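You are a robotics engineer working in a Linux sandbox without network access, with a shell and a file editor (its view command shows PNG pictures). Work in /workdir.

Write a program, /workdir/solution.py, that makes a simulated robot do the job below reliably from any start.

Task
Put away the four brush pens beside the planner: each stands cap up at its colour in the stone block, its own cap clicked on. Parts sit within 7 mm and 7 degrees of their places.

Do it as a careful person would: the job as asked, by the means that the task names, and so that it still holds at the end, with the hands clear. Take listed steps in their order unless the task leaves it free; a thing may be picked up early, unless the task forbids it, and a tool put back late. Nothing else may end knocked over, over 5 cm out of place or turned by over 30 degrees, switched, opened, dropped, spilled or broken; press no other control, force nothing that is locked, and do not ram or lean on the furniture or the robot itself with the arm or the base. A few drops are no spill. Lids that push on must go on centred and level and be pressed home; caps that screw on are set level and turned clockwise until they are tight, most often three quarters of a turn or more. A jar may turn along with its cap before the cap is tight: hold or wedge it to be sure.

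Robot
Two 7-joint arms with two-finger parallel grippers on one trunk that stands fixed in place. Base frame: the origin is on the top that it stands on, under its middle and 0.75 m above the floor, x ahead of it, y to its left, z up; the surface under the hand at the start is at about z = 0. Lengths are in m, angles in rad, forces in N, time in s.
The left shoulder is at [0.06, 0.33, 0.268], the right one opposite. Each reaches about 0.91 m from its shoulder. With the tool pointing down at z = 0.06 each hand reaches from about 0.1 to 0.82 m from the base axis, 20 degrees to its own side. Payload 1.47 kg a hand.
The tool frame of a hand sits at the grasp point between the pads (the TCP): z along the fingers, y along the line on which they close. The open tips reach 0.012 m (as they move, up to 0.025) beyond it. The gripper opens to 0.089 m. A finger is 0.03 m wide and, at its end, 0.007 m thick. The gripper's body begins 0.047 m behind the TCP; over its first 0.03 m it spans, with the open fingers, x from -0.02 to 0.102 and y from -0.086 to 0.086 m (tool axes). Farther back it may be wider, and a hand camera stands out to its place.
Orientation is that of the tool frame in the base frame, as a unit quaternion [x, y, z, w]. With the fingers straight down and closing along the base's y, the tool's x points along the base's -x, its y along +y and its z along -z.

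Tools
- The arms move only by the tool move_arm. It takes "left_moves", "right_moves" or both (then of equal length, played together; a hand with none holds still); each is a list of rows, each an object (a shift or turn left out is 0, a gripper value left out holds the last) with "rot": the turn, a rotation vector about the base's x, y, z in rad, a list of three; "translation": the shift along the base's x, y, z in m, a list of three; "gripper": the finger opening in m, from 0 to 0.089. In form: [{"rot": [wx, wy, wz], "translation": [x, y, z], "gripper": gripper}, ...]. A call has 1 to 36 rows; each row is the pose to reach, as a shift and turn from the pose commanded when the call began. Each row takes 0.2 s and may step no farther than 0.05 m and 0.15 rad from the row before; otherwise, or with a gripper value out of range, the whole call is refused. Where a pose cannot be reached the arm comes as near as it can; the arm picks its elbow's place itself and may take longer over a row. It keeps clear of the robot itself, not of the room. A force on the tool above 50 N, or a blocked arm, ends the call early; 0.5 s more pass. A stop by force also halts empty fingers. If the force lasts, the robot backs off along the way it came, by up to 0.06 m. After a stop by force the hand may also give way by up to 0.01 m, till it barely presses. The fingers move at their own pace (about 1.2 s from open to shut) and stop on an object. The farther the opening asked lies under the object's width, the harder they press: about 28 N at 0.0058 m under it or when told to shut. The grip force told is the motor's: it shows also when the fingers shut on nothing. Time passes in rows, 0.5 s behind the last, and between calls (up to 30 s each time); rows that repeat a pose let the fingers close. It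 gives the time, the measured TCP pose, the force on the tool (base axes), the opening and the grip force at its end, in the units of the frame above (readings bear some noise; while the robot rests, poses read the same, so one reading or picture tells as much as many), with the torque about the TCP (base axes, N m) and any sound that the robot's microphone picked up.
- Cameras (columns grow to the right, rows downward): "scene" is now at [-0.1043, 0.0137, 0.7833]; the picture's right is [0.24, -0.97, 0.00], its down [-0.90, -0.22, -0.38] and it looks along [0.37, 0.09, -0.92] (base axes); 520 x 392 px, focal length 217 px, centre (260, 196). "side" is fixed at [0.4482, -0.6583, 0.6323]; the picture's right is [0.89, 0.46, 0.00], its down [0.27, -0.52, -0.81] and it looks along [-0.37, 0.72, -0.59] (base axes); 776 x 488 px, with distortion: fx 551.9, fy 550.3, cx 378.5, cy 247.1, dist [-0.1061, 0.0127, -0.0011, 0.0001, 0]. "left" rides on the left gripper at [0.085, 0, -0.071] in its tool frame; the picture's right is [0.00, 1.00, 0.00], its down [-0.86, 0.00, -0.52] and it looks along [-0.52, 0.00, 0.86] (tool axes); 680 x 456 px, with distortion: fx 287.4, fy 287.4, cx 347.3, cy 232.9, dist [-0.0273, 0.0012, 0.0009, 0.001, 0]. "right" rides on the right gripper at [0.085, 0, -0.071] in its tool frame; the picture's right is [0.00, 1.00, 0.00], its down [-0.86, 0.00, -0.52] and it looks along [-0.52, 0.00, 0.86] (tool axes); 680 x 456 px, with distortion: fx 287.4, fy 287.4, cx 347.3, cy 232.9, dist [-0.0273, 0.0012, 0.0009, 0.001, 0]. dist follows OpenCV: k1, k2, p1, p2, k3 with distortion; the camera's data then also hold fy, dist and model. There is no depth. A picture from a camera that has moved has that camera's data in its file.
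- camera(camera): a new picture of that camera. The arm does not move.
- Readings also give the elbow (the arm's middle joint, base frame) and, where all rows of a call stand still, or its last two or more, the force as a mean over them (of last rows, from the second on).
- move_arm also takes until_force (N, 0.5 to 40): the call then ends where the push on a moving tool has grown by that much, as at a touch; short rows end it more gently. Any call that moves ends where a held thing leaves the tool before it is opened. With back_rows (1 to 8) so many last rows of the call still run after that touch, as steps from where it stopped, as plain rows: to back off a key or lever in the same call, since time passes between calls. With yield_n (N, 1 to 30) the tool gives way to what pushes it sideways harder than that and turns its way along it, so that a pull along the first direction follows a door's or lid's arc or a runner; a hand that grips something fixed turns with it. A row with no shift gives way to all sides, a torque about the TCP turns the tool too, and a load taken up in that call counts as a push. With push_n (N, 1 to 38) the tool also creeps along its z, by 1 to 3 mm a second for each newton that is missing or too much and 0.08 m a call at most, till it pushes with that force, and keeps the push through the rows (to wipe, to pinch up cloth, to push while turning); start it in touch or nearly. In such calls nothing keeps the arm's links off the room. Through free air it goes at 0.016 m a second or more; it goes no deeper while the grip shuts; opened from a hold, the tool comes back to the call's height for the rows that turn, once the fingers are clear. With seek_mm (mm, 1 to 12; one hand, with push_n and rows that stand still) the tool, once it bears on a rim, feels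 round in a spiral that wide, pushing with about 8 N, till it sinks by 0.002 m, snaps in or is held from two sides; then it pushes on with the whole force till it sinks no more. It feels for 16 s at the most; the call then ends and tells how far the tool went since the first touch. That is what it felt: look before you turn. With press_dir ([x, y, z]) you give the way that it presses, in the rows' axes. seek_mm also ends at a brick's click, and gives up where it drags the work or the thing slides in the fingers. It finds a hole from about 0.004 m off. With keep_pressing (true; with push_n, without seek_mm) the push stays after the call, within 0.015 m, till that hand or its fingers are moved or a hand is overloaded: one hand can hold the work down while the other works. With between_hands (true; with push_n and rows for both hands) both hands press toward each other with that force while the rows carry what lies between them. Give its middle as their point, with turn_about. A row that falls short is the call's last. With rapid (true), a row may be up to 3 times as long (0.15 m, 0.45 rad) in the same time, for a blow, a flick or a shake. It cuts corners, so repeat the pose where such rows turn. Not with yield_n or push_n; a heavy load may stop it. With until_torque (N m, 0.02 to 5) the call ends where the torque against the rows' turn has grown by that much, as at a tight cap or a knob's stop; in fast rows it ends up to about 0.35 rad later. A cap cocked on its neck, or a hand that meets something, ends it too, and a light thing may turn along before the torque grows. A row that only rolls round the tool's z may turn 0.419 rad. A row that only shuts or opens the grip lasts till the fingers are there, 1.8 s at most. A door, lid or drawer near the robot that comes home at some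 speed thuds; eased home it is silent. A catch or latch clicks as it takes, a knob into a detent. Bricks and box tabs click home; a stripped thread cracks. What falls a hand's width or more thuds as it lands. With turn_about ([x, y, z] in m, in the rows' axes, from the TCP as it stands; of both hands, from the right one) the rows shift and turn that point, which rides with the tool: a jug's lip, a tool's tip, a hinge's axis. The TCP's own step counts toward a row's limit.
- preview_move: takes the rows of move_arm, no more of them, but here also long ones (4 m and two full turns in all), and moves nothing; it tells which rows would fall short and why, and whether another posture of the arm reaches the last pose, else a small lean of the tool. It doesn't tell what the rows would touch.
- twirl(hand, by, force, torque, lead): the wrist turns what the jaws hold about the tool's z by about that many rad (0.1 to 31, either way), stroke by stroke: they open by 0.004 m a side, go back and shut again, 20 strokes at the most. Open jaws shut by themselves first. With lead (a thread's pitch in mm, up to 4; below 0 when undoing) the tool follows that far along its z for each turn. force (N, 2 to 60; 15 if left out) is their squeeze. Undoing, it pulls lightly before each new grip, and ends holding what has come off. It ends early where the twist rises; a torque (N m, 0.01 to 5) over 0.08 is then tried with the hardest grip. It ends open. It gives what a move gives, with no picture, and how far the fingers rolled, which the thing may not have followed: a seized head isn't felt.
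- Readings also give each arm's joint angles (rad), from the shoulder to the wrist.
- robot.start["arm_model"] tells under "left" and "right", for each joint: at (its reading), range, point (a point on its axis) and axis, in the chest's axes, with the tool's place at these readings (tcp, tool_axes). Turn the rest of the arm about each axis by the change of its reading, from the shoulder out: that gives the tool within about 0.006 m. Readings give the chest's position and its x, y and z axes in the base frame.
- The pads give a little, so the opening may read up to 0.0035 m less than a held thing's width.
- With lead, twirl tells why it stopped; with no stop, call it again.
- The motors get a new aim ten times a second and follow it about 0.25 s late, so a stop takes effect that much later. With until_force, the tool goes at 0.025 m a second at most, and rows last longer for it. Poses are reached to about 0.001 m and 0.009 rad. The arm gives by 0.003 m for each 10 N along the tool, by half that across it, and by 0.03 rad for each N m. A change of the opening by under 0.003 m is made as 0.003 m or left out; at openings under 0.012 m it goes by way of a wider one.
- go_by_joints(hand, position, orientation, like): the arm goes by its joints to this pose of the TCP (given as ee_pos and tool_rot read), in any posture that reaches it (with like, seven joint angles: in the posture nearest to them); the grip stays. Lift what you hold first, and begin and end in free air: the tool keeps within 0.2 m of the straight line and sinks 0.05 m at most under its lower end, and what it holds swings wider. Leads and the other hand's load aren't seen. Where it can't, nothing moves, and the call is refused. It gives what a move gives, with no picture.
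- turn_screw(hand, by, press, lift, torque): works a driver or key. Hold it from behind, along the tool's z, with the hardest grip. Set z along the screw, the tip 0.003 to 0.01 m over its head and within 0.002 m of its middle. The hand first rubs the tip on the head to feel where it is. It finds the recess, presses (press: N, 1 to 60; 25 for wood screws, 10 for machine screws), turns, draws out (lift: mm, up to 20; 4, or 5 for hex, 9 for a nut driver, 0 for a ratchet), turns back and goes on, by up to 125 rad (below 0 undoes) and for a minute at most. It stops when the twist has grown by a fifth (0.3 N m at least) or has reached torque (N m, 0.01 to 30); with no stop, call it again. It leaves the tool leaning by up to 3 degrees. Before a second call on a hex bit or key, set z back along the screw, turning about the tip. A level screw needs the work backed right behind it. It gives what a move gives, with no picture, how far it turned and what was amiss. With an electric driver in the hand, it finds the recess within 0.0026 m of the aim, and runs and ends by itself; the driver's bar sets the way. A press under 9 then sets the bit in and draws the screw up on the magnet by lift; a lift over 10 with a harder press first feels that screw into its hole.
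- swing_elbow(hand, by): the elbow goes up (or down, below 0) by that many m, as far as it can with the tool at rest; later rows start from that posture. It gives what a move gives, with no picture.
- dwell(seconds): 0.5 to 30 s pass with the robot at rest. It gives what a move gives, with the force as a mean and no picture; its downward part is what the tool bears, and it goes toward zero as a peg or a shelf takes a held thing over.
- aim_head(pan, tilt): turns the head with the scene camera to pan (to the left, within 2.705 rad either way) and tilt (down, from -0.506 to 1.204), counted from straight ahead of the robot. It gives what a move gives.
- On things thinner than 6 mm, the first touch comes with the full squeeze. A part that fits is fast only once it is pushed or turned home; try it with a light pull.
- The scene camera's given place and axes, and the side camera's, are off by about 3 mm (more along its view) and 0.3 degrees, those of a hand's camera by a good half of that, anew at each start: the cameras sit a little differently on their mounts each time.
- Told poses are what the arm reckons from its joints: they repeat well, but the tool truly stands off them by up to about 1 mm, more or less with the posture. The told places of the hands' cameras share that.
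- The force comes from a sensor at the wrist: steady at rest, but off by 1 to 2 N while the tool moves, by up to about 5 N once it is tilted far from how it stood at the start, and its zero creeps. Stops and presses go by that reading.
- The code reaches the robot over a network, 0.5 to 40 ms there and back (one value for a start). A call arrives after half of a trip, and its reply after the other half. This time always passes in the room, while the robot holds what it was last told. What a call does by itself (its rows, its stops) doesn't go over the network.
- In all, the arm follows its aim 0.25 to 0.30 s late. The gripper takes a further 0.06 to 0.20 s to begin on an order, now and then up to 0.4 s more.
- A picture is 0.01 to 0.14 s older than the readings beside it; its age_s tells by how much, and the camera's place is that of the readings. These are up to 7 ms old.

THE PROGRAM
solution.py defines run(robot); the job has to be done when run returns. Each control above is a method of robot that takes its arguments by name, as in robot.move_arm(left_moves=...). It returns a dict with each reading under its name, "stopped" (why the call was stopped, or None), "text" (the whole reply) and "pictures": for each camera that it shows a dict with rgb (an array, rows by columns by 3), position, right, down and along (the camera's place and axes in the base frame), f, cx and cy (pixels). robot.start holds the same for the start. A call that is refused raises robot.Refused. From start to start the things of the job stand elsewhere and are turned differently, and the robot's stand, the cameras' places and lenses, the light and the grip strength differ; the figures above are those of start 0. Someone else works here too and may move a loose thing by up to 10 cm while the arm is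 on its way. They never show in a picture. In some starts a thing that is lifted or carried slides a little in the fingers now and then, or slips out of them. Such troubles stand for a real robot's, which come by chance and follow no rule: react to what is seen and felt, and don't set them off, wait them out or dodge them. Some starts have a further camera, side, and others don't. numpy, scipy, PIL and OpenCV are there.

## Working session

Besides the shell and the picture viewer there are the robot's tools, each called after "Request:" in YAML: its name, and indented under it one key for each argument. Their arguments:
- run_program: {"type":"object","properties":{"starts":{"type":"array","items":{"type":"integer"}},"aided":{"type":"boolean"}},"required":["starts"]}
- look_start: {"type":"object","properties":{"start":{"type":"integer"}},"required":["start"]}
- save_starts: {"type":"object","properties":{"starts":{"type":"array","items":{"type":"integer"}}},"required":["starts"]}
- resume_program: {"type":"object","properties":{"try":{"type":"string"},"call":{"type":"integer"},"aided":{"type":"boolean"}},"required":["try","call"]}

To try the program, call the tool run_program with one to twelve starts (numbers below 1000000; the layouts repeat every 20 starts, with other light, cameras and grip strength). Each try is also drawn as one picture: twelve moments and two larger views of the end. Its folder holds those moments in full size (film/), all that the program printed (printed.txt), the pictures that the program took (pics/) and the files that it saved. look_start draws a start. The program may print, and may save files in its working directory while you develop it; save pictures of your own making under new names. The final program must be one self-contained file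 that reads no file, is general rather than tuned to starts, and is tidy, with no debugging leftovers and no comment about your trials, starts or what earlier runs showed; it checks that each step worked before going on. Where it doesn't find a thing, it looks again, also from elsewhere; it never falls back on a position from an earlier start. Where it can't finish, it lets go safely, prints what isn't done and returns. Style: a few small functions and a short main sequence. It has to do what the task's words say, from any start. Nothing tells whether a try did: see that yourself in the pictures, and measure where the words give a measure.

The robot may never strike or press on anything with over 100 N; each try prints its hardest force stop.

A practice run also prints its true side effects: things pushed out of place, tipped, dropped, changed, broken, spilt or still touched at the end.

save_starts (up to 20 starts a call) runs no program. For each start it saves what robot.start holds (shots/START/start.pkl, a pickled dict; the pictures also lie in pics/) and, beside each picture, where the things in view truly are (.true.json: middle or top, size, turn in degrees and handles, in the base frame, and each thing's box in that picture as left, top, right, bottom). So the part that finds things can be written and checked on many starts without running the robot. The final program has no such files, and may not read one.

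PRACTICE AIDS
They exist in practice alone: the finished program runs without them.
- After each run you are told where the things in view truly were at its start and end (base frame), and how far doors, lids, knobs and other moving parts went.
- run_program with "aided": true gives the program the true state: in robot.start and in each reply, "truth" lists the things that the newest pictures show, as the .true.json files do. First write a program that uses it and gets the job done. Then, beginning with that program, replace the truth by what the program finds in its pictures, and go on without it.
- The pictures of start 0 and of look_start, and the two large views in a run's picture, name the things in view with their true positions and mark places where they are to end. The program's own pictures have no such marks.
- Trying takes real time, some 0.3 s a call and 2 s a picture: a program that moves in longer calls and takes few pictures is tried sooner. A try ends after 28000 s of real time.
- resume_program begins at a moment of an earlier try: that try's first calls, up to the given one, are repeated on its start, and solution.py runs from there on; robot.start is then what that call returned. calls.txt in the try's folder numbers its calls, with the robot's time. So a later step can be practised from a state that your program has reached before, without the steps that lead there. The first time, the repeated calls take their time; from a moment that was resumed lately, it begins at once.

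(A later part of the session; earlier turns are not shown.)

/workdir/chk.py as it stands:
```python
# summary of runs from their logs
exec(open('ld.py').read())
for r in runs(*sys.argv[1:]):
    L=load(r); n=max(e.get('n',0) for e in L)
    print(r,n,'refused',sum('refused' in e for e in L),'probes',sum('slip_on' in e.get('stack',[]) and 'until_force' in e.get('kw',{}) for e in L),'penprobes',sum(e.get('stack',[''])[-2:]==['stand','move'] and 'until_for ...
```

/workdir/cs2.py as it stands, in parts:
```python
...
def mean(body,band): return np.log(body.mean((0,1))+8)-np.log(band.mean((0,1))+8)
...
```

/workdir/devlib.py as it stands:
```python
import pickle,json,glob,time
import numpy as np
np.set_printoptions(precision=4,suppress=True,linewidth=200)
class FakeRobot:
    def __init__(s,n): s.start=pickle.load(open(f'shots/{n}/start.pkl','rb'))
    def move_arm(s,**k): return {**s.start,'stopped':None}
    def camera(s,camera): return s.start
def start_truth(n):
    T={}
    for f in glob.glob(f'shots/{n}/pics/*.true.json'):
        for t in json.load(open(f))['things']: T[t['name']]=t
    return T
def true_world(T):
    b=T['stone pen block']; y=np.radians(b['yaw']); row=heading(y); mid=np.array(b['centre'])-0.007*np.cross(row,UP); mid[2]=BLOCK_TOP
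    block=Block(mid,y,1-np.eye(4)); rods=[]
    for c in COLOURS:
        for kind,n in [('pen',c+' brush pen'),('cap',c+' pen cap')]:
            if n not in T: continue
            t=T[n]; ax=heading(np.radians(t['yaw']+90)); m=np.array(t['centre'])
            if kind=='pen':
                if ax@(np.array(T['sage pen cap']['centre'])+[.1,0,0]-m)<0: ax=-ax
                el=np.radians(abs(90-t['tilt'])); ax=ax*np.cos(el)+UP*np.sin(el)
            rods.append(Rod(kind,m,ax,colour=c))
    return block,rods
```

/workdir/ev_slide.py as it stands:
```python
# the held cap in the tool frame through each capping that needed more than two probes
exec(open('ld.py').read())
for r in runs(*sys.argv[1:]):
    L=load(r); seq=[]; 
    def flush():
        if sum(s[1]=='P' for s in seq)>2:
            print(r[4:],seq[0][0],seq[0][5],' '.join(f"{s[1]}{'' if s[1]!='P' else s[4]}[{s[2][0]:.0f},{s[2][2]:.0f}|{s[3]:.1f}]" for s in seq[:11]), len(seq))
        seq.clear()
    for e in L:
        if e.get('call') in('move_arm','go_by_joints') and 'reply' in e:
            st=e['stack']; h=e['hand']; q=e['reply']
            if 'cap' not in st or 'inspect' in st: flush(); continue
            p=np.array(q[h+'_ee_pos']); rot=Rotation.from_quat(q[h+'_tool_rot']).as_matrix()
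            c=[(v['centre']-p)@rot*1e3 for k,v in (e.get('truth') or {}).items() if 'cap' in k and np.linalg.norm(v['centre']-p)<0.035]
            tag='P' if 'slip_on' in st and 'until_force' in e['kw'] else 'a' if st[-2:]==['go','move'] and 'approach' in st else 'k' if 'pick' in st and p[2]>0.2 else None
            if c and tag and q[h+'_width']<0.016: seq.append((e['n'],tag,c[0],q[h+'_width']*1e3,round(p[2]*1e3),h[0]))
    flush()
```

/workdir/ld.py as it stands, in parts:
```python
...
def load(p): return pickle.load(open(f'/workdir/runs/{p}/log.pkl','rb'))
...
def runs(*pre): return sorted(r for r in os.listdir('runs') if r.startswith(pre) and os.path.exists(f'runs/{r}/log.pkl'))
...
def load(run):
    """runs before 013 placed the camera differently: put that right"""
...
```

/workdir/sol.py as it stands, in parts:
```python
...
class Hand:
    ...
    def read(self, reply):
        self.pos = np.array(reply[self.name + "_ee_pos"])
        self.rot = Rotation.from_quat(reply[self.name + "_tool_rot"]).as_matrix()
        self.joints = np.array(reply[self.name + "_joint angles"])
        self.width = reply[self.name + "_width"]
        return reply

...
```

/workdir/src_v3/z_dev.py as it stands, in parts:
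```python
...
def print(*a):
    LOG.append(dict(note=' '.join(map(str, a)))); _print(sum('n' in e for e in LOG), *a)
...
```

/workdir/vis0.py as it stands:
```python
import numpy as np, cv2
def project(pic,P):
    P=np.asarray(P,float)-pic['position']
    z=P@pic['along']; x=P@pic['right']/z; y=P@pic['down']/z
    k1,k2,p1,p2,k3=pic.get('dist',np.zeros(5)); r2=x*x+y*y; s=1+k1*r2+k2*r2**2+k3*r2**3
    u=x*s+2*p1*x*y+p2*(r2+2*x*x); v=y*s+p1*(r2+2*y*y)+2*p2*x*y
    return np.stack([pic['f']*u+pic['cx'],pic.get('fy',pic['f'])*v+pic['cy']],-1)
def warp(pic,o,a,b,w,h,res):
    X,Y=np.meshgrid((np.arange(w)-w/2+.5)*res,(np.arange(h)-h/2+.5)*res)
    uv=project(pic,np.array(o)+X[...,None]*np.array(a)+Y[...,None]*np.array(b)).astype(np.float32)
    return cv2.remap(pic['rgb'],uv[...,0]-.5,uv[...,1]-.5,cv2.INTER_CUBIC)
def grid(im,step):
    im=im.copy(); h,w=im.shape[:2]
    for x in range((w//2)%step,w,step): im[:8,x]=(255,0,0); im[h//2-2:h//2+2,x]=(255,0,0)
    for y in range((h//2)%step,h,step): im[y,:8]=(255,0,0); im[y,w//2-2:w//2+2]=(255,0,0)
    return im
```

Request:
run_program:
  starts: [74,75,76,77,78,79,80,81]
  aided: true

```text
start 74: the program ran to its end; ended at 510 s after 329 calls; force stops 0; side effects: none; picture: runs/021_start74/film.png
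truly, at the start (base frame, m): stone pen block middle [0.232, -0.107, 0.028], turned -84.0 degrees; ochre brush pen middle [0.29, 0.326, 0.005], turned -89.0 degrees; sand brush pen middle [0.324, 0.36, 0.005], turned -114.0 degrees; sage brush pen middle [0.426, -0.035, 0.017], turned 13.0 degrees; rose brush pen middle [0.367, -0.117, 0.005], turned 154.0 degrees; ochre pen cap middle [0.219, 0.191, 0.006], turned -86.0 degrees; sand pen cap middle [0.251, -0.235, 0.006], turned -90.0 degrees; sage pen cap middle [0.329, 0.118, 0.017], turned 150.0 degrees; rose pen cap middle [0.206, 0.27, 0.006], turned -90.0 degrees; left calendar page middle [0.386, 0.185, 0.012], its own corners [[0.268, 0.216, 0.014], [0.312, 0.085, 0.009], [0.506, 0.153, 0.009], [0.459, 0.282, 0.014]], 100% lying open; planner cover middle [0.385, 0.187, 0.007], turned to 177.9 degrees (shut 0.0, open 180.0); binder clip lever middle [0.361, 0.25, 0.015], turned to 32.2 degrees (shut 0.0, open 67.0); wire binder clip middle [0.358, 0.261, 0.002], turned 107.0 degrees; right calendar page middle [0.432, 0.053, 0.013], its own corners [[0.312, 0.085, 0.009], [0.359, -0.044, 0.014], [0.549, 0.022, 0.014], [0.506, 0.153, 0.009]], 100% lying open; review page middle [0.432, 0.053, 0.012], its own corners [[0.312, 0.085, 0.009], [0.359, -0.044, 0.014], [0.549, 0.022, 0.014], [0.506, 0.153, 0.009]], 100% lying open; planner middle [0.435, 0.049, 0.007], turned -71.0 degrees
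truly, at the end (base frame, m): stone pen block middle [0.232, -0.107, 0.028], turned -84.0 degrees; ochre brush pen middle [0.232, -0.038, 0.102], turned 129.0 degrees; sand brush pen middle [0.238, -0.083, 0.102], turned 130.0 degrees; sage brush pen middle [0.241, -0.129, 0.102], turned 111.0 degrees; rose brush pen middle [0.246, -0.175, 0.102], turned -61.0 degrees; ochre pen cap middle [0.232, -0.039, 0.177], turned -10.0 degrees; sand pen cap middle [0.238, -0.083, 0.177], turned -30.0 degrees; sage pen cap middle [0.241, -0.129, 0.177], turned -79.0 degrees; rose pen cap middle [0.246, -0.175, 0.177], turned -110.0 degrees; swatch card middle [0.26, 0.65, 0.0], its own corners [[0.216, 0.697, 0.0], [0.231, 0.593, 0.0], [0.304, 0.603, 0.0], [0.289, 0.707, 0.0]], 100% lying open; ink pad lid middle [0.399, 0.65, 0.014], turned to -0.0 degrees (shut 0.0, open 175.0); shopping card middle [0.34, 0.83, 0.0], its own corners [[0.308, 0.885, 0.0], [0.299, 0.781, 0.0], [0.372, 0.774, 0.0], [0.382, 0.879, 0.0]], 100% lying open; sepia ink pad middle [0.4, 0.65, 0.006], turned -90.0 degrees; print key middle [0.316, -0.532, 0.039], slid to -0.0 (shut 0.0, open 0.002); 'to do' stamp middle [0.488, 0.702, 0.017], turned -78.0 degrees; punch plunger middle [0.492, 0.85, 0.043], slid to -0.0 (shut 0.0, open 0.007)
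truly, parts that move: planner cover turns from 0 (shut) to 180 (open) degrees: 177.9 at the start, 177.9 to 177.9 on the way, 177.9 at the end; binder clip lever turns from 0 (shut) to 67 (open) degrees: 32.2 at the start, 32.1 to 33.4 on the way, 32.1 at the end; print key slides from 0 (shut) to 2 (open) mm: -0 at the start, -0 to -0 on the way, -0 at the end; label printer's power key slides from 0 (shut) to 2 (open) mm: -0 at the start, -0 to -0 on the way, -0 at the end; cassette flap turns from 0 (shut) to 110 (open) degrees: -0 at the start, -0 to -0 on the way, -0 at the end; binder clip lever turns from 0 (shut) to 68 (open) degrees: 31.4 at the start, 31.4 to 31.4 on the way, 31.4 at the end; ink pad lid turns from 0 (shut) to 175 (open) degrees: -0 at the start, -0 to -0 on the way, -0 at the end; punch plunger slides from 0 (shut) to 7 (open) mm: -0 at the start, -0 to -0 on the way, -0 at the end

start 75: the program ran to its end; ended at 458 s after 285 calls; force stops 0; side effects: none; picture: runs/021_start75/film.png
truly, at the start (base frame, m): stone pen block middle [0.192, -0.102, 0.028], turned 96.0 degrees; ochre brush pen middle [0.287, 0.274, 0.005], turned -93.0 degrees; sand brush pen middle [0.288, 0.347, 0.005], turned -110.0 degrees; sage brush pen middle [0.479, -0.04, 0.017], turned 32.0 degrees; rose brush pen middle [0.361, -0.183, 0.005], turned 153.0 degrees; ochre pen cap middle [0.206, 0.145, 0.006], turned -90.0 degrees; sand pen cap middle [0.256, -0.252, 0.006], turned -86.0 degrees; sage pen cap middle [0.337, 0.073, 0.017], turned 169.0 degrees; rose pen cap middle [0.203, 0.205, 0.006], turned -90.0 degrees; sepia fineliner cap middle [0.669, -0.187, 0.122], turned 0.0 degrees; blush highlighter cap middle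 [0.669, -0.213, 0.122], turned 0.0 degrees; black fineliner cap middle [0.669, -0.161, 0.122], turned 0.0 degrees; sepia fineliner middle [0.67, -0.187, 0.066], turned 0.0 degrees; blush highlighter middle [0.67, -0.213, 0.066], turned 0.0 degrees; black fineliner middle [0.67, -0.161, 0.066], turned 0.0 degrees; binder clip lever middle [0.516, -0.001, 0.015], turned to 31.4 degrees (shut 0.0, open 68.0)
truly, at the end (base frame, m): stone pen block middle [0.192, -0.102, 0.028], turned 96.0 degrees; ochre brush pen middle [0.192, -0.171, 0.102], turned 19.0 degrees; sand brush pen middle [0.188, -0.126, 0.102], turned 90.0 degrees; sage brush pen middle [0.184, -0.081, 0.102], turned 132.0 degrees; rose brush pen middle [0.179, -0.034, 0.102], turned -71.0 degrees; ochre pen cap middle [0.192, -0.171, 0.177], turned -129.0 degrees; sand pen cap middle [0.188, -0.126, 0.177], turned -80.0 degrees; sage pen cap middle [0.184, -0.081, 0.177], turned -78.0 degrees; rose pen cap middle [0.179, -0.034, 0.177], turned -90.0 degrees; shopping card middle [0.34, 0.78, 0.0], its own corners [[0.308, 0.835, 0.0], [0.299, 0.731, 0.0], [0.372, 0.724, 0.0], [0.382, 0.829, 0.0]], 100% lying open; print key middle [0.316, -0.582, 0.039], slid to -0.0 (shut 0.0, open 0.002); swatch card middle [0.26, 0.6, 0.0], its own corners [[0.216, 0.647, 0.0], [0.231, 0.543, 0.0], [0.304, 0.553, 0.0], [0.289, 0.657, 0.0]], 100% lying open; label printer's power key middle [0.316, -0.534, 0.039], slid to -0.0 (shut 0.0, open 0.002); ink pad lid middle [0.399, 0.6, 0.014], turned to -0.0 degrees (shut 0.0, open 175.0); label printer middle [0.36, -0.56, 0.018], turned -90.0 degrees; cassette flap middle [0.39, -0.56, 0.035], turned to -0.0 degrees (shut 0.0, open 110.0)
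truly, parts that move: binder clip lever turns from 0 (shut) to 68 (open) degrees: 31.4 at the start, 31.4 to 31.4 on the way, 31.4 at the end; cassette flap turns from 0 (shut) to 110 (open) degrees: -0 at the start, -0 to -0 on the way, -0 at the end; label printer's power key slides from 0 (shut) to 2 (open) mm: -0 at the start, -0 to -0 on the way, -0 at the end; print key slides from 0 (shut) to 2 (open) mm: -0 at the start, -0 to -0 on the way, -0 at the end; binder clip lever turns from 0 (shut) to 67 (open) degrees: 32 at the start, 32 to 34.2 on the way, 32.5 at the end; ink pad lid turns from 0 (shut) to 175 (open) degrees: -0 at the start, -0 to -0 on the way, -0 at the end; planner cover turns from 0 (shut) to 180 (open) degrees: 177.9 at the start, 177.9 to 177.9 on the way, 177.9 at the end; punch plunger slides from 0 (shut) to 7 (open) mm: -0 at the start, -0 to -0 on the way, -0 at the end

start 76: the program ran to its end; ended at 524 s after 318 calls; force stops 0; side effects: none; picture: runs/021_start76/film.png
truly, at the start (base frame, m): stone pen block middle [0.193, -0.187, 0.028], turned 174.0 degrees; ochre brush pen middle [0.287, 0.274, 0.005], turned -93.0 degrees; sand brush pen middle [0.324, 0.31, 0.005], turned -114.0 degrees; sage brush pen middle [0.451, -0.079, 0.017], turned 14.0 degrees; rose brush pen middle [0.367, -0.167, 0.005], turned 154.0 degrees; ochre pen cap middle [0.206, 0.145, 0.006], turned -90.0 degrees; sand pen cap middle [0.251, -0.285, 0.006], turned -90.0 degrees; sage pen cap middle [0.351, 0.072, 0.017], turned 151.0 degrees; rose pen cap middle [0.206, 0.22, 0.006], turned -90.0 degrees; left calendar page middle [0.407, 0.14, 0.012], its own corners [[0.289, 0.169, 0.014], [0.335, 0.039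, 0.009], [0.528, 0.11, 0.009], [0.478, 0.239, 0.014]], 100% lying open; planner cover middle [0.406, 0.142, 0.007], turned to 177.9 degrees (shut 0.0, open 180.0); binder clip lever middle [0.381, 0.205, 0.015], turned to 32.9 degrees (shut 0.0, open 67.0); right calendar page middle [0.456, 0.009, 0.013], its own corners [[0.335, 0.039, 0.009], [0.385, -0.09, 0.014], [0.574, -0.02, 0.014], [0.528, 0.11, 0.009]], 100% lying open; bookmark ribbon middle [0.301, 0.034, 0.002], its own corners [[0.334, 0.04, 0.006], [0.331, 0.048, 0.006], [0.268, 0.028, 0.0], [0.271, 0.02, 0.0]], 100% lying open; planner middle [0.459, 0.005, 0.007], turned -70.0 degrees; wire binder clip middle [0.378, 0.216, 0.002], turned 108.0 degrees
truly, at the end (base frame, m): stone pen block middle [0.193, -0.187, 0.028], turned 174.0 degrees; ochre brush pen middle [0.261, -0.202, 0.102], turned 70.0 degrees; sand brush pen middle [0.215, -0.197, 0.102], turned 22.0 degrees; sage brush pen middle [0.169, -0.192, 0.102], turned -171.0 degrees; rose brush pen middle [0.124, -0.188, 0.102], turned -28.0 degrees; ochre pen cap middle [0.261, -0.202, 0.177], turned -36.0 degrees; sand pen cap middle [0.215, -0.197, 0.177], turned -10.0 degrees; sage pen cap middle [0.169, -0.192, 0.177], turned -38.0 degrees; rose pen cap middle [0.124, -0.188, 0.177], turned -48.0 degrees; shopping card middle [0.34, 0.78, 0.0], its own corners [[0.308, 0.835, 0.0], [0.299, 0.731, 0.0], [0.372, 0.724, 0.0], [0.382, 0.829, 0.0]], 100% lying open; print key middle [0.316, -0.582, 0.039], slid to -0.0 (shut 0.0, open 0.002); swatch card middle [0.26, 0.6, 0.0], its own corners [[0.216, 0.647, 0.0], [0.231, 0.543, 0.0], [0.304, 0.553, 0.0], [0.289, 0.657, 0.0]], 100% lying open; label printer's power key middle [0.316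, -0.534, 0.039], slid to -0.0 (shut 0.0, open 0.002); ink pad lid middle [0.399, 0.6, 0.014], turned to -0.0 degrees (shut 0.0, open 175.0); label printer middle [0.36, -0.56, 0.018], turned -90.0 degrees; cassette flap middle [0.39, -0.56, 0.035], turned to -0.0 degrees (shut 0.0, open 110.0)
truly, parts that move: planner cover turns from 0 (shut) to 180 (open) degrees: 177.9 at the start, 177.9 to 178 on the way, 177.9 at the end; binder clip lever turns from 0 (shut) to 67 (open) degrees: 32.9 at the start, 32.3 to 33.6 on the way, 32.3 at the end; cassette flap turns from 0 (shut) to 110 (open) degrees: -0 at the start, -0 to -0 on the way, -0 at the end; label printer's power key slides from 0 (shut) to 2 (open) mm: -0 at the start, -0 to -0 on the way, -0 at the end; print key slides from 0 (shut) to 2 (open) mm: -0 at the start, -0 to -0 on the way, -0 at the end; binder clip lever turns from 0 (shut) to 68 (open) degrees: 31.4 at the start, 31.4 to 31.4 on the way, 31.4 at the end; ink pad lid turns from 0 (shut) to 175 (open) degrees: -0 at the start, -0 to -0 on the way, -0 at the end; punch plunger slides from 0 (shut) to 7 (open) mm: -0 at the start, -0 to -0 on the way, -0 at the end
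222 Trying again: the left arm was stopped: stopped (left hand): the held thing left the tool; the commanded pose is now the measured one.

start 77: the program ran to its end; ended at 667 s after 415 calls; force stops 0; side effects: none; picture: runs/021_start77/film.png
truly, at the start (base frame, m): stone pen block middle [0.206, -0.114, 0.028], turned -109.0 degrees; ochre brush pen middle [0.287, 0.274, 0.005], turned -93.0 degrees; sand brush pen middle [0.324, 0.31, 0.005], turned -114.0 degrees; sage brush pen middle [0.418, -0.054, 0.017], turned 13.0 degrees; rose brush pen middle [0.344, -0.18, 0.005], turned 152.0 degrees; ochre pen cap middle [0.206, 0.145, 0.006], turned -90.0 degrees; sand pen cap middle [0.251, -0.285, 0.006], turned -90.0 degrees; sage pen cap middle [0.32, 0.099, 0.017], turned 151.0 degrees; rose pen cap middle [0.198, 0.213, 0.006], turned -92.0 degrees; right calendar page middle [0.423, 0.034, 0.013], its own corners [[0.303, 0.065, 0.009], [0.351, -0.064, 0.014], [0.541, 0.004, 0.014], [0.497, 0.134, 0.009]], 100% lying open; left calendar page middle [0.377, 0.166, 0.012], its own corners [[0.259, 0.196, 0.014], [0.303, 0.066, 0.009], [0.497, 0.134, 0.009], [0.449, 0.264, 0.014]], 100% lying open; planner middle [0.426, 0.03, 0.007], turned -70.0 degrees; planner cover middle [0.376, 0.168, 0.007], turned to 177.9 degrees (shut 0.0, open 180.0); binder clip lever middle [0.351, 0.231, 0.015], turned to 32.3 degrees (shut 0.0, open 67.0); binder clip lever middle [0.466, -0.028, 0.015], turned to 31.4 degrees (shut 0.0, open 68.0); bookmark ribbon middle [0.269, 0.061, 0.002], its own corners [[0.302, 0.066, 0.006], [0.3, 0.074, 0.006], [0.237, 0.055, 0.0], [0.239, 0.047, 0.0]], 100% lying open
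truly, at the end (base frame, m): stone pen block middle [0.206, -0.114, 0.028], turned -109.0 degrees; ochre brush pen middle [0.236, -0.051, 0.102], turned 130.0 degrees; sand brush pen middle [0.221, -0.094, 0.102], turned 71.0 degrees; sage brush pen middle [0.205, -0.138, 0.102], turned 100.0 degrees; rose brush pen middle [0.191, -0.181, 0.102], turned -91.0 degrees; ochre pen cap middle [0.236, -0.051, 0.177], turned -130.0 degrees; sand pen cap middle [0.221, -0.094, 0.177], turned -90.0 degrees; sage pen cap middle [0.205, -0.138, 0.177], turned -124.0 degrees; rose pen cap middle [0.19, -0.181, 0.177], turned -108.0 degrees; shopping card middle [0.34, 0.78, 0.0], its own corners [[0.308, 0.835, 0.0], [0.299, 0.731, 0.0], [0.372, 0.724, 0.0], [0.382, 0.829, 0.0]], 100% lying open; print key middle [0.316, -0.582, 0.039], slid to -0.0 (shut 0.0, open 0.002); swatch card middle [0.26, 0.6, 0.0], its own corners [[0.216, 0.647, 0.0], [0.231, 0.543, 0.0], [0.304, 0.553, 0.0], [0.289, 0.657, 0.0]], 100% lying open; label printer's power key middle [0.316, -0.534, 0.039], slid to -0.0 (shut 0.0, open 0.002); ink pad lid middle [0.399, 0.6, 0.014], turned to -0.0 degrees (shut 0.0, open 175.0); label printer middle [0.36, -0.56, 0.018], turned -90.0 degrees; cassette flap middle [0.39, -0.56, 0.035], turned to -0.0 degrees (shut 0.0, open 110.0)
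truly, parts that move: planner cover turns from 0 (shut) to 180 (open) degrees: 177.9 at the start, 177.9 to 178 on the way, 177.9 at the end; binder clip lever turns from 0 (shut) to 67 (open) degrees: 32.3 at the start, 32.3 to 32.3 on the way, 32.3 at the end; binder clip lever turns from 0 (shut) to 68 (open) degrees: 31.4 at the start, 31.4 to 31.4 on the way, 31.4 at the end; cassette flap turns from 0 (shut) to 110 (open) degrees: -0 at the start, -0 to -0 on the way, -0 at the end; label printer's power key slides from 0 (shut) to 2 (open) mm: -0 at the start, -0 to -0 on the way, -0 at the end; print key slides from 0 (shut) to 2 (open) mm: -0 at the start, -0 to -0 on the way, -0 at the end; binder clip lever turns from 0 (shut) to 68 (open) degrees: 31.4 at the start, 31.4 to 31.4 on the way, 31.4 at the end; binder clip lever turns from 0 (shut) to 67 (open) degrees: 32.3 at the start, 32 to 34.2 on the way, 32.1 at the end
149 Trying again: the right hand fell short: stopped in row 6 (right hand): the held thing left the tool; the commanded pose is now the measured one.
189 Trying again: the right hand fell short: None.
249 Trying again: the cap is not where it was.
333 Trying again: the right hand fell short: stopped in row 4 (right hand): the held thing left the tool; the commanded pose is now the measured one.

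start 78: the program ran to its end; ended at 461 s after 289 calls; force stops 0; side effects: none; picture: runs/021_start78/film.png
truly, at the start (base frame, m): stone pen block middle [0.235, -0.116, 0.028], turned -97.0 degrees; ochre brush pen middle [0.287, 0.275, 0.005], turned -93.0 degrees; sand brush pen middle [0.324, 0.31, 0.005], turned -114.0 degrees; sage brush pen middle [0.441, -0.072, 0.017], turned 17.0 degrees; rose brush pen middle [0.367, -0.167, 0.005], turned 154.0 degrees; ochre pen cap middle [0.206, 0.145, 0.006], turned -90.0 degrees; sand pen cap middle [0.251, -0.285, 0.006], turned -90.0 degrees; sage pen cap middle [0.334, 0.074, 0.017], turned 154.0 degrees; rose pen cap middle [0.206, 0.22, 0.006], turned -90.0 degrees; left calendar page middle [0.386, 0.145, 0.012], its own corners [[0.267, 0.168, 0.014], [0.319, 0.04, 0.009], [0.508, 0.121, 0.009], [0.452, 0.247, 0.014]], 100% lying open; planner cover middle [0.385, 0.147, 0.007], turned to 177.9 degrees (shut 0.0, open 180.0); binder clip lever middle [0.357, 0.208, 0.015], turned to 32.5 degrees (shut 0.0, open 67.0); right calendar page middle [0.441, 0.016, 0.013], its own corners [[0.319, 0.04, 0.009], [0.375, -0.086, 0.014], [0.56, -0.007, 0.014], [0.508, 0.121, 0.009]], 100% lying open; planner middle [0.444, 0.013, 0.007], turned -67.0 degrees; wire binder clip middle [0.353, 0.219, 0.002], turned 111.0 degrees; bookmark ribbon middle [0.286, 0.034, 0.002], its own corners [[0.318, 0.041, 0.006], [0.315, 0.049, 0.006], [0.253, 0.026, 0.0], [0.256, 0.018, 0.0]], 100% lying open
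truly, at the end (base frame, m): stone pen block middle [0.235, -0.116, 0.028], turned -97.0 degrees; ochre brush pen middle [0.25, -0.047, 0.102], turned 130.0 degrees; sand brush pen middle [0.245, -0.094, 0.102], turned 61.0 degrees; sage brush pen middle [0.239, -0.14, 0.102], turned 111.0 degrees; rose brush pen middle [0.234, -0.185, 0.102], turned -71.0 degrees; ochre pen cap middle [0.25, -0.047, 0.177], turned -50.0 degrees; sand pen cap middle [0.245, -0.094, 0.177], turned -101.0 degrees; sage pen cap middle [0.239, -0.14, 0.177], turned -89.0 degrees; rose pen cap middle [0.234, -0.185, 0.177], turned -68.0 degrees; shopping card middle [0.34, 0.78, 0.0], its own corners [[0.308, 0.836, 0.0], [0.299, 0.731, 0.0], [0.372, 0.724, 0.0], [0.381, 0.829, 0.0]], 100% lying open; print key middle [0.316, -0.582, 0.039], slid to -0.0 (shut 0.0, open 0.002); swatch card middle [0.26, 0.6, 0.0], its own corners [[0.216, 0.647, 0.0], [0.231, 0.543, 0.0], [0.304, 0.553, 0.0], [0.289, 0.657, 0.0]], 100% lying open; label printer's power key middle [0.316, -0.534, 0.039], slid to -0.0 (shut 0.0, open 0.002); ink pad lid middle [0.399, 0.6, 0.014], turned to -0.0 degrees (shut 0.0, open 175.0); label printer middle [0.36, -0.56, 0.018], turned -90.0 degrees; cassette flap middle [0.39, -0.56, 0.035], turned to -0.0 degrees (shut 0.0, open 110.0)
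truly, parts that move: planner cover turns from 0 (shut) to 180 (open) degrees: 177.9 at the start, 177.9 to 177.9 on the way, 177.9 at the end; binder clip lever turns from 0 (shut) to 67 (open) degrees: 32.5 at the start, 32.4 to 34.1 on the way, 33.5 at the end; print key slides from 0 (shut) to 2 (open) mm: -0 at the start, -0 to -0 on the way, -0 at the end; label printer's power key slides from 0 (shut) to 2 (open) mm: -0 at the start, -0 to -0 on the way, -0 at the end; cassette flap turns from 0 (shut) to 110 (open) degrees: -0 at the start, -0 to -0 on the way, -0 at the end; binder clip lever turns from 0 (shut) to 68 (open) degrees: 31.4 at the start, 31.4 to 31.4 on the way, 31.4 at the end; binder clip lever turns from 0 (shut) to 67 (open) degrees: 32.5 at the start, 32.4 to 32.5 on the way, 32.4 at the end; binder clip lever turns from 0 (shut) to 68 (open) degrees: 31.4 at the start, 31.4 to 31.4 on the way, 31.4 at the end

start 79: the program ran to its end; ended at 444 s after 271 calls; force stops 0; side effects: none; picture: runs/021_start79/film.png
truly, at the start (base frame, m): stone pen block middle [0.132, -0.139, 0.028], turned -105.0 degrees; ochre brush pen middle [0.237, 0.274, 0.005], turned -93.0 degrees; sand brush pen middle [0.274, 0.31, 0.005], turned -114.0 degrees; sage brush pen middle [0.389, -0.074, 0.017], turned 16.0 degrees; rose brush pen middle [0.289, -0.187, 0.005], turned 150.0 degrees; ochre pen cap middle [0.156, 0.145, 0.006], turned -90.0 degrees; sand pen cap middle [0.201, -0.285, 0.006], turned -90.0 degrees; sage pen cap middle [0.284, 0.074, 0.017], turned 153.0 degrees; rose pen cap middle [0.152, 0.209, 0.006], turned -94.0 degrees; blush highlighter cap middle [0.619, -0.213, 0.122], turned 0.0 degrees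; sepia fineliner cap middle [0.619, -0.187, 0.122], turned 0.0 degrees; black fineliner cap middle [0.619, -0.161, 0.122], turned 0.0 degrees; blush highlighter middle [0.62, -0.213, 0.066], turned 0.0 degrees; HB pencil middle [0.466, -0.385, 0.004], turned -90.0 degrees; sepia fineliner middle [0.62, -0.187, 0.066], turned 0.0 degrees; black fineliner middle [0.62, -0.161, 0.066], turned 0.0 degrees
truly, at the end (base frame, m): stone pen block middle [0.132, -0.139, 0.028], turned -105.0 degrees; ochre brush pen middle [0.157, -0.074, 0.102], turned 149.0 degrees; sand brush pen middle [0.146, -0.119, 0.102], turned 90.0 degrees; sage brush pen middle [0.133, -0.163, 0.102], turned 111.0 degrees; rose brush pen middle [0.121, -0.207, 0.102], turned -100.0 degrees; ochre pen cap middle [0.157, -0.074, 0.177], turned -60.0 degrees; sand pen cap middle [0.146, -0.119, 0.177], turned -100.0 degrees; sage pen cap middle [0.133, -0.163, 0.177], turned -99.0 degrees; rose pen cap middle [0.121, -0.207, 0.177], turned -100.0 degrees; shopping card middle [0.29, 0.78, 0.0], its own corners [[0.258, 0.835, 0.0], [0.249, 0.731, 0.0], [0.322, 0.724, 0.0], [0.332, 0.829, 0.0]], 100% lying open; print key middle [0.266, -0.582, 0.039], slid to -0.0 (shut 0.0, open 0.002); punch plunger middle [0.442, 0.8, 0.043], slid to -0.0 (shut 0.0, open 0.007); ink pad lid middle [0.349, 0.6, 0.014], turned to -0.0 degrees (shut 0.0, open 175.0); cassette flap middle [0.34, -0.56, 0.035], turned to -0.0 degrees (shut 0.0, open 110.0); swatch card middle [0.21, 0.6, 0.0], its own corners [[0.166, 0.647, 0.0], [0.181, 0.543, 0.0], [0.254, 0.553, 0.0], [0.239, 0.657, 0.0]], 100% lying open; label printer middle [0.31, -0.56, 0.018], turned -90.0 degrees
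truly, parts that move: cassette flap turns from 0 (shut) to 110 (open) degrees: -0 at the start, -0 to -0 on the way, -0 at the end; label printer's power key slides from 0 (shut) to 2 (open) mm: -0 at the start, -0 to -0 on the way, -0 at the end; print key slides from 0 (shut) to 2 (open) mm: -0 at the start, -0 to -0 on the way, -0 at the end; planner cover turns from 0 (shut) to 180 (open) degrees: 177.9 at the start, 177.9 to 178 on the way, 177.9 at the end; binder clip lever turns from 0 (shut) to 68 (open) degrees: 31.4 at the start, 31.4 to 31.4 on the way, 31.4 at the end; binder clip lever turns from 0 (shut) to 67 (open) degrees: 32.2 at the start, 31.9 to 34.1 on the way, 32.3 at the end; punch plunger slides from 0 (shut) to 7 (open) mm: -0 at the start, -0 to -0 on the way, -0 at the end; ink pad lid turns from 0 (shut) to 175 (open) degrees: -0 at the start, -0 to -0 on the way, -0 at the end

start 80: the program ran to its end; ended at 453 s after 284 calls; force stops 0; side effects: none; picture: runs/021_start80/film.png
truly, at the start (base frame, m): stone pen block middle [0.143, -0.087, 0.028], turned 110.0 degrees; ochre brush pen middle [0.237, 0.324, 0.005], turned -93.0 degrees; sand brush pen middle [0.274, 0.36, 0.005], turned -114.0 degrees; sage brush pen middle [0.414, -0.009, 0.017], turned 6.0 degrees; rose brush pen middle [0.291, -0.13, 0.005], turned 149.0 degrees; ochre pen cap middle [0.156, 0.195, 0.006], turned -90.0 degrees; sand pen cap middle [0.201, -0.235, 0.006], turned -90.0 degrees; sage pen cap middle [0.336, 0.155, 0.017], turned 143.0 degrees; rose pen cap middle [0.165, 0.27, 0.006], turned -95.0 degrees; left calendar page middle [0.401, 0.214, 0.012], its own corners [[0.288, 0.259, 0.014], [0.315, 0.124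, 0.009], [0.516, 0.168, 0.009], [0.485, 0.302, 0.014]], 100% lying open; planner cover middle [0.401, 0.217, 0.007], turned to 177.9 degrees (shut 0.0, open 180.0); right calendar page middle [0.431, 0.078, 0.013], its own corners [[0.315, 0.124, 0.009], [0.347, -0.01, 0.014], [0.544, 0.033, 0.014], [0.516, 0.168, 0.009]], 100% lying open; planner middle [0.433, 0.074, 0.007], turned -78.0 degrees; binder clip lever middle [0.384, 0.282, 0.015], turned to 32.4 degrees (shut 0.0, open 67.0); wire binder clip middle [0.382, 0.293, 0.002], turned 100.0 degrees; binder clip lever middle [0.465, 0.01, 0.015], turned to 31.4 degrees (shut 0.0, open 68.0)
truly, at the end (base frame, m): stone pen block middle [0.143, -0.087, 0.028], turned 110.0 degrees; ochre brush pen middle [0.161, -0.154, 0.102], turned 30.0 degrees; sand brush pen middle [0.145, -0.111, 0.102], turned 110.0 degrees; sage brush pen middle [0.129, -0.068, 0.102], turned 140.0 degrees; rose brush pen middle [0.114, -0.024, 0.102], turned -79.0 degrees; ochre pen cap middle [0.161, -0.154, 0.177], turned -110.0 degrees; sand pen cap middle [0.145, -0.111, 0.177], turned -70.0 degrees; sage pen cap middle [0.129, -0.068, 0.177], turned -69.0 degrees; rose pen cap middle [0.114, -0.024, 0.177], turned -69.0 degrees; ink pad lid middle [0.349, 0.65, 0.014], turned to -0.0 degrees (shut 0.0, open 175.0); swatch card middle [0.21, 0.65, 0.0], its own corners [[0.166, 0.697, 0.0], [0.181, 0.593, 0.0], [0.254, 0.603, 0.0], [0.239, 0.707, 0.0]], 100% lying open; 'to do' stamp middle [0.438, 0.702, 0.017], turned -78.0 degrees; print key middle [0.266, -0.532, 0.039], slid to -0.0 (shut 0.0, open 0.002); punch plunger middle [0.442, 0.85, 0.043], slid to -0.0 (shut 0.0, open 0.007); 'goals' stamp middle [0.462, 0.654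, 0.017], turned -111.0 degrees; 'done' stamp middle [0.429, 0.592, 0.017], turned -57.0 degrees
truly, parts that move: planner cover turns from 0 (shut) to 180 (open) degrees: 177.9 at the start, 177.9 to 177.9 on the way, 177.9 at the end; binder clip lever turns from 0 (shut) to 67 (open) degrees: 32.4 at the start, 32.3 to 32.4 on the way, 32.3 at the end; binder clip lever turns from 0 (shut) to 68 (open) degrees: 31.4 at the start, 31.4 to 31.4 on the way, 31.4 at the end; binder clip lever turns from 0 (shut) to 67 (open) degrees: 32.4 at the start, 32.3 to 34.1 on the way, 32.5 at the end; cassette flap turns from 0 (shut) to 110 (open) degrees: -0 at the start, -0 to -0 on the way, -0 at the end; print key slides from 0 (shut) to 2 (open) mm: -0 at the start, -0 to -0 on the way, -0 at the end; label printer's power key slides from 0 (shut) to 2 (open) mm: -0 at the start, -0 to -0 on the way, -0 at the end; binder clip lever turns from 0 (shut) to 68 (open) degrees: 31.4 at the start, 31.4 to 31.4 on the way, 31.4 at the end

start 81: the program ran to its end; ended at 478 s after 296 calls; force stops 0; side effects: none; picture: runs/021_start81/film.png
truly, at the start (base frame, m): stone pen block middle [0.186, -0.125, 0.028], turned 120.0 degrees; ochre brush pen middle [0.295, 0.265, 0.005], turned -88.0 degrees; sand brush pen middle [0.324, 0.31, 0.005], turned -114.0 degrees; sage brush pen middle [0.428, -0.078, 0.017], turned 2.0 degrees; rose brush pen middle [0.367, -0.167, 0.005], turned 154.0 degrees; ochre pen cap middle [0.226, 0.129, 0.006], turned -85.0 degrees; sand pen cap middle [0.251, -0.285, 0.006], turned -90.0 degrees; sage pen cap middle [0.363, 0.091, 0.017], turned 139.0 degrees; rose pen cap middle [0.206, 0.22, 0.006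], turned -90.0 degrees; blush highlighter cap middle [0.669, -0.213, 0.122], turned 0.0 degrees; sepia fineliner cap middle [0.669, -0.187, 0.122], turned 0.0 degrees; black fineliner cap middle [0.669, -0.161, 0.122], turned 0.0 degrees; left calendar page middle [0.433, 0.145, 0.012], its own corners [[0.324, 0.199, 0.014], [0.34, 0.062, 0.009], [0.544, 0.09, 0.009], [0.524, 0.226, 0.014]], 100% lying open; right calendar page middle [0.452, 0.007, 0.013], its own corners [[0.34, 0.062, 0.009], [0.361, -0.074, 0.014], [0.561, -0.047, 0.014], [0.544, 0.09, 0.009]], 100% lying open; planner cover middle [0.432, 0.148, 0.007], turned to 177.9 degrees (shut 0.0, open 180.0); bookmark ribbon middle [0.306, 0.065, 0.002], its own corners [[0.339, 0.063, 0.006], [0.339, 0.072, 0.006], [0.273, 0.066, 0.0], [0.274, 0.057, 0.0]], 100% lying open
truly, at the end (base frame, m): stone pen block middle [0.186, -0.125, 0.028], turned 120.0 degrees; ochre brush pen middle [0.214, -0.188, 0.102], turned 43.0 degrees; sand brush pen middle [0.191, -0.148, 0.102], turned 110.0 degrees; sage brush pen middle [0.169, -0.108, 0.102], turned 150.0 degrees; rose brush pen middle [0.146, -0.068, 0.102], turned -71.0 degrees; ochre pen cap middle [0.214, -0.188, 0.177], turned -100.0 degrees; sand pen cap middle [0.191, -0.148, 0.177], turned -60.0 degrees; sage pen cap middle [0.169, -0.108, 0.177], turned -28.0 degrees; rose pen cap middle [0.146, -0.068, 0.177], turned -60.0 degrees; shopping card middle [0.34, 0.78, 0.0], its own corners [[0.308, 0.835, 0.0], [0.299, 0.731, 0.0], [0.372, 0.724, 0.0], [0.382, 0.829, 0.0]], 100% lying open; print key middle [0.316, -0.582, 0.039], slid to -0.0 (shut 0.0, open 0.002); swatch card middle [0.26, 0.6, 0.0], its own corners [[0.216, 0.647, 0.0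], [0.231, 0.543, 0.0], [0.304, 0.553, 0.0], [0.289, 0.657, 0.0]], 100% lying open; label printer's power key middle [0.316, -0.534, 0.039], slid to -0.0 (shut 0.0, open 0.002); ink pad lid middle [0.399, 0.6, 0.014], turned to -0.0 degrees (shut 0.0, open 175.0); label printer middle [0.36, -0.56, 0.018], turned -90.0 degrees; cassette flap middle [0.39, -0.56, 0.035], turned to -0.0 degrees (shut 0.0, open 110.0)
truly, parts that move: planner cover turns from 0 (shut) to 180 (open) degrees: 177.9 at the start, 177.9 to 178 on the way, 177.9 at the end; cassette flap turns from 0 (shut) to 110 (open) degrees: -0 at the start, -0 to -0 on the way, -0 at the end; label printer's power key slides from 0 (shut) to 2 (open) mm: -0 at the start, -0 to -0 on the way, -0 at the end; print key slides from 0 (shut) to 2 (open) mm: -0 at the start, -0 to -0 on the way, -0 at the end; binder clip lever turns from 0 (shut) to 68 (open) degrees: 31.4 at the start, 31.4 to 31.4 on the way, 31.4 at the end; binder clip lever turns from 0 (shut) to 68 (open) degrees: 31.4 at the start, 31.4 to 31.4 on the way, 31.4 at the end; binder clip lever turns from 0 (shut) to 67 (open) degrees: 32.2 at the start, 32.2 to 32.2 on the way, 32.2 at the end; binder clip lever turns from 0 (shut) to 67 (open) degrees: 32.2 at the start, 31.9 to 33.6 on the way, 31.9 at the end
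```

```bash
cd /workdir; python3 chk.py 021 | cut -c1-200; python3 ev_slide.py 021 | cut -c1-300; python3 show.py 021_start77 140 150 | cut -c1-170;  python3 show.py 021_start77 180 191 | cut -c1-170;  python3 show.py 021_start77 325 334 | cut -c1-170; python3 show.py 021_start76 212 223 | cut -c1-170
```

```text
021_start74 329 refused 0 probes 18 penprobes 4 []
021_start75 285 refused 0 probes 4 penprobes 8 []
021_start76 318 refused 0 probes 6 penprobes 8 ['the left arm was stopped: stopped (left hand): the held thing left the tool; the commanded pose is now the measured one.']
021_start77 415 refused 0 probes 11 penprobes 6 ['the right hand fell short: stopped in row 6 (right hand): the held thing left the tool; the commanded pose is now the measured one.', 'the right hand 
021_start78 289 refused 0 probes 8 penprobes 4 []
021_start79 271 refused 0 probes 4 penprobes 4 []
021_start80 283 refused 1 probes 4 penprobes 6 []
021_start81 296 refused 0 probes 4 penprobes 12 []
start74 94 l k[5,24|11.5] a[7,24|11.5] P218[8,24|11.5] P206[8,24|11.5] P206[8,24|11.5] P205[7,24|11.5] P218[8,24|11.5] P218[8,24|11.5] P218[8,24|11.5] P191[7,24|11.5] 10
start74 284 r k[4,16|11.2] a[6,14|11.2] P210[7,14|11.2] P210[7,13|11.2] P222[7,14|11.2] P222[7,14|11.2] P210[7,14|11.2] P210[7,14|11.2] P222[7,14|11.2] P197[7,13|11.2] 10
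start77 370 r k[4,20|13.1] a[4,19|13.1] P219[4,19|13.1] P207[4,19|13.1] P207[4,19|13.1] P219[4,20|13.1] P219[4,19|13.1] P207[4,19|13.1] P219[4,19|13.1] P192[4,19|13.1] 10
start78 147 r k[5,20|13.2] a[5,20|13.2] P208[5,16|12.9] P208[5,17|12.9] P208[5,17|12.5] P208[5,17|12.5] P198[5,17|12.5] 7
140 mo r ['inspect'] 191.6 203.7 112.2 w 88.7 F 0.1 -0.5 -0.6  
141 pic r ['inspect']
   rods [('cap', '197 214'), ('cap', '205 146')]
   rods [('cap', '197 214'), ('cap', '205 146')]
   stereo_rod 196.7 213.9 5.9 | 0.999 -0.044 0.000
142 mo r ['pick'] 192.7 215.1 111.7 w 22.0 F 0.2 -0.5 -0.4  
143 mo r ['grasp'] 192.7 213.0 46.3 w 22.0 F 0.1 -0.3 -0.5   [roc tool 5.1 -0.2 40.3 tilt 91]
144 mo r ['grasp'] 192.9 214.5 25.6 w 22.0 F 0.2 -0.3 -0.2 STOP 17 (right hand): the force on the tool change  [roc tool 5.3 1.3 19.6 tilt 91]
145 mo r ['grasp'] 192.9 214.5 25.7 w 22.0 F 0.1 -0.5 -0.3   [roc tool 5.3 1.3 19.7 tilt 91]
146 mo r ['grasp'] 192.9 214.5 25.7 w 13.1 F 0.0 -0.5 -0.3   [roc tool 5.2 0.3 19.7 tilt 91]
   in_tool 3.9 0.4 20.1 | 1.000 -0.002 -0.006
147 pic r ['pick']
   held_cap 4.3 -0.0 20.1 | 1.000 -0.002 -0.006
148 mo r ['pick'] 192.9 214.2 111.8 w 13.1 F 0.1 -0.4 -0.5   [roc tool 5.3 1.0 19.8 tilt 90]
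149 mo r ['pick'] 257.9 138.7 258.4 w 0.0 F 0.3 -0.9 -0.8 STOP 6 (right hand): the held thing left the tool;  heard: thud
NOTE Trying again: the right hand fell short: stopped in row 6 (right hand): the held thing left the tool; the commanded pose is now the measured one.
150 mo r ['recover'] 257.8 138.9 258.8 w 22.0 F 0.3 -0.7 -0.5  
180 mo r ['aim'] 223.6 -143.8 181.4 w 10.1 F 0.3 -0.2 -0.3   [sap tool -1.4 -0.2 20.7 tilt 0]
181 pic r ['aim']
   held_pen -0.8 0.0 20.9 | 1.000 0.000 -0.004
182 mo r ['stand'] 225.4 -142.6 151.9 w 10.1 F 0.4 -0.6 -0.4   [sap tool -1.9 -0.7 21.4 tilt 0]
183 mo r ['stand'] 225.7 -144.0 116.3 w 10.1 F 0.4 -0.3 -0.3   [sap tool -1.3 -0.1 20.9 tilt 0]
184 mo r ['stand'] 225.7 -144.0 116.3 w 20.0 F 0.3 -0.5 -0.1   [sap tool -14.3 -1.0 20.5 tilt 0]
185 mo r ['stand'] 249.4 -153.2 116.5 w 20.0 F 0.4 -0.4 -0.4  
186 mo r ['stand'] 268.2 -159.3 176.6 w 20.0 F 0.2 -0.4 0.0  
187 mo r ['stand'] 334.6 -161.7 253.1 w 20.0 F 0.5 -0.7 -0.2  
   in_tool 4.0 -0.0 20.7 | 1.000 0.000 0.000
   in_tool 4.0 -0.0 20.7 | 1.000 0.000 0.000
188 go r ['travel'] 345.9 62.2 279.8 w 20.0 F -0.2 -0.9 -0.2  
189 mo r ['inspect'] 273.0 125.7 151.2 w 88.7 F 0.5 -0.6 -0.6  
NOTE Trying again: the right hand fell short: None.
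190 mo r ['recover'] 272.9 125.9 151.5 w 88.7 F 0.2 -0.7 -0.4  
191 mo r ['recover'] 272.7 125.8 197.0 w 88.7 F 0.2 -0.6 -0.5  
325 mo r ['inspect'] 200.5 149.6 110.1 w 88.7 F 0.5 -0.3 -0.7  
326 pic r ['inspect']
   rods [('cap', '205 146')]
   rods [('cap', '204 146')]
   stereo_rod 205.0 146.1 5.9 | 1.000 -0.004 0.000
327 mo r ['pick'] 201.5 146.3 112.4 w 22.0 F 0.5 -0.7 -0.4  
328 mo r ['grasp'] 200.5 145.8 46.4 w 22.0 F 0.5 -0.4 -0.5   [occ tool 5.6 0.7 40.4 tilt 91]
329 mo r ['grasp'] 201.2 146.3 25.6 w 21.6 F 0.5 -0.8 0.0 STOP 17 (right hand): the force on the tool change  [occ tool 4.8 1.3 19.6 tilt 91]
330 mo r ['grasp'] 201.2 146.5 25.6 w 22.0 F 0.7 -0.5 -0.4   [occ tool 4.8 1.5 19.6 tilt 91]
331 mo r ['grasp'] 201.2 146.5 25.6 w 13.1 F 0.7 -0.3 -0.6   [occ tool 4.8 0.5 19.6 tilt 91]
   in_tool 3.8 0.4 20.0 | 1.000 0.002 -0.002
332 pic r ['pick']
   held_cap 3.8 0.0 20.0 | 1.000 0.002 -0.002
333 mo r ['pick'] 200.8 145.9 111.3 w 0.0 F 0.4 -0.5 -0.9 STOP 4 (right hand): the held thing left the tool; 
NOTE Trying again: the right hand fell short: stopped in row 4 (right hand): the held thing left the tool; the commanded pose is now the measured one.
334 mo r ['recover'] 200.9 146.2 111.7 w 22.0 F 0.8 -0.5 -0.5  
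212 mo l ['inspect'] 321.0 94.0 123.6 w 88.9 F 0.1 0.1 -0.3  
213 pic l ['inspect']
   rods [('cap', '210 138'), ('cap', '352 74')]
   rods [('cap', '353 73')]
   stereo_rod 353.0 74.4 14.3 | -0.477 -0.879 0.000
214 mo l ['pick'] 355.0 78.1 119.8 w 22.0 F 0.2 0.0 -0.1  
215 mo l ['grasp'] 354.5 78.0 55.4 w 22.0 F 0.3 -0.6 -0.1   [sac tool 7.0 0.2 38.4 tilt 90]
216 mo l ['grasp'] 355.4 77.5 38.0 w 22.0 F 0.1 0.0 0.4 STOP 15 (left hand): the force on the tool changed  [sac tool 7.0 1.2 21.0 tilt 90]
217 mo l ['grasp'] 355.4 77.6 38.0 w 22.0 F 0.1 -0.1 0.5   [sac tool 7.1 1.2 21.0 tilt 90]
218 mo l ['grasp'] 355.5 77.7 38.2 w 13.2 F 0.2 -0.1 -0.4   [sac tool 6.7 0.4 21.2 tilt 89]
   in_tool 4.0 0.7 20.2 | 1.000 0.002 0.001
219 pic l ['pick']
   held_cap 6.2 0.0 20.2 | 1.000 0.002 0.001
220 mo l ['pick'] 354.4 78.0 119.9 w 13.2 F 0.0 -0.3 -0.3   [sac tool 6.9 0.2 20.9 tilt 89]
221 mo l ['pick'] 364.9 46.2 281.0 w 13.2 F 0.1 -0.6 -0.4   [sac tool 7.3 0.5 21.0 tilt 89]
222 go l ['travel'] 229.6 -123.3 286.6 w 0.0 F -0.5 -0.4 -0.6 STOP and): the held thing left the tool; the comma  heard: thud, thud, thud
NOTE Trying again: the left arm was stopped: stopped (left hand): the held thing left the tool; the commanded pose is now the measured one.
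223 mo l ['recover'] 230.3 -122.8 286.4 w 88.9 F 0.3 -0.2 -0.1  
```

```bash
cd /workdir; cat > hc3.py <<'EOF'
# held cap estimate against the truth, at closing and at each probe
exec(open('ld.py').read())
A=[];B=[]
for r in runs(*sys.argv[1:]):
    true=None
    for e in load(r):
        if e.get('call') in('move_arm','go_by_joints') and 'reply' in e:
            h=e['hand']; q=e['reply']; p=np.array(q[h+'_ee_pos']); rot=Rotation.from_quat(q[h+'_tool_rot']).as_matrix(); n=e['n']
        if e.get('truth') and 'n' in e:
            c=[(v['centre']-p)@rot*1e3 for k,v in e['truth'].items() if 'cap' in k and np.linalg.norm(v['centre']-p)<0.035]
            true=c[0] if c else None
        if e.get('fn')=='held_cap' and true is not None:
            m=e['result']['middle']*1e3; (A if len(e['args'][3])==41 else B).append([*(m-true),*(m-e['args'][2]['middle']*1e3),true[2]])
            if abs(m-true)[2]>2.2: print(r[4:],n,len(e['args'][3]),(m-true).round(1),true.round(1))
for X in (A,B):
    X=np.array(X); print(len(X),'err',X[:,:3].mean(0).round(2),X[:,:3].std(0).round(2),'shift',X[:,3:6].mean(0).round(2),X[:,3:6].std(0).round(2))
EOF
python3 hc3.py 021
```

```text
start74 91 41 [-1.6 -0.3  2.8] [ 4.7  0.3 23.7]
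start74 102 91 [-3.8  0.2  3.9] [ 7.2 -0.2 24. ]
start74 106 91 [-3.8  0.8  3.9] [ 7.2 -0.8 24. ]
start74 110 91 [-4.2  0.2  4. ] [ 7.6 -0.2 23.9]
start74 114 91 [-4.4  0.4  4.5] [ 7.9 -0.4 23.6]
start74 118 91 [-4.3  0.5  4.6] [ 7.7 -0.5 23.3]
start74 122 91 [-4.4  0.6  4.2] [ 7.8 -0.6 23.9]
start74 126 91 [-4.3  0.6  3.9] [ 7.7 -0.6 24. ]
start74 130 91 [-3.8  0.1  4.2] [ 7.2 -0.1 23.9]
start74 292 91 [-3.4 -0.2  2.3] [ 6.9  0.2 13.5]
start74 296 91 [-3.1 -0.3  3. ] [ 6.6  0.4 13.2]
start74 300 91 [-2.8 -0.4  2.5] [ 6.3  0.4 13.4]
start74 308 91 [-2.8 -0.8  2.5] [ 6.3  0.8 13.5]
start74 316 91 [-3.1 -0.4  2.2] [ 6.6  0.4 13.6]
start74 320 91 [-3.3  0.3  2.6] [ 6.8 -0.2 13.6]
start76 310 91 [-1.1  0.1  2.3] [ 6.  -0.1 15. ]
start77 378 91 [-3.7 -0.4  5.3] [ 3.5  0.4 18.9]
start77 382 91 [-3.8 -1.1  4.7] [ 3.7  1.1 19.1]
start77 386 91 [-3.8 -1.2  4.7] [ 3.7  1.2 19.3]
start77 390 91 [-3.8 -0.6  4.5] [ 3.7  0.6 19.7]
start77 394 91 [-3.7 -0.8  4.4] [ 3.6  0.8 19.6]
start77 398 91 [-3.7 -0.9  4.9] [ 3.6  0.9 19.1]
start77 402 91 [-3.5 -1.   5.2] [ 3.4  1.  18.6]
start77 406 91 [-3.7 -1.1  5.3] [ 3.6  1.1 18.5]
35 err [-0.62  0.11  0.25] [0.88 0.53 0.92] shift [0.18 0.   0.01] [0.97 0.   0.03]
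59 err [-1.96 -0.07  1.8 ] [1.52 0.52 1.92] shift [ 0.04  0.   -0.49] [0.1  0.   2.62]
```

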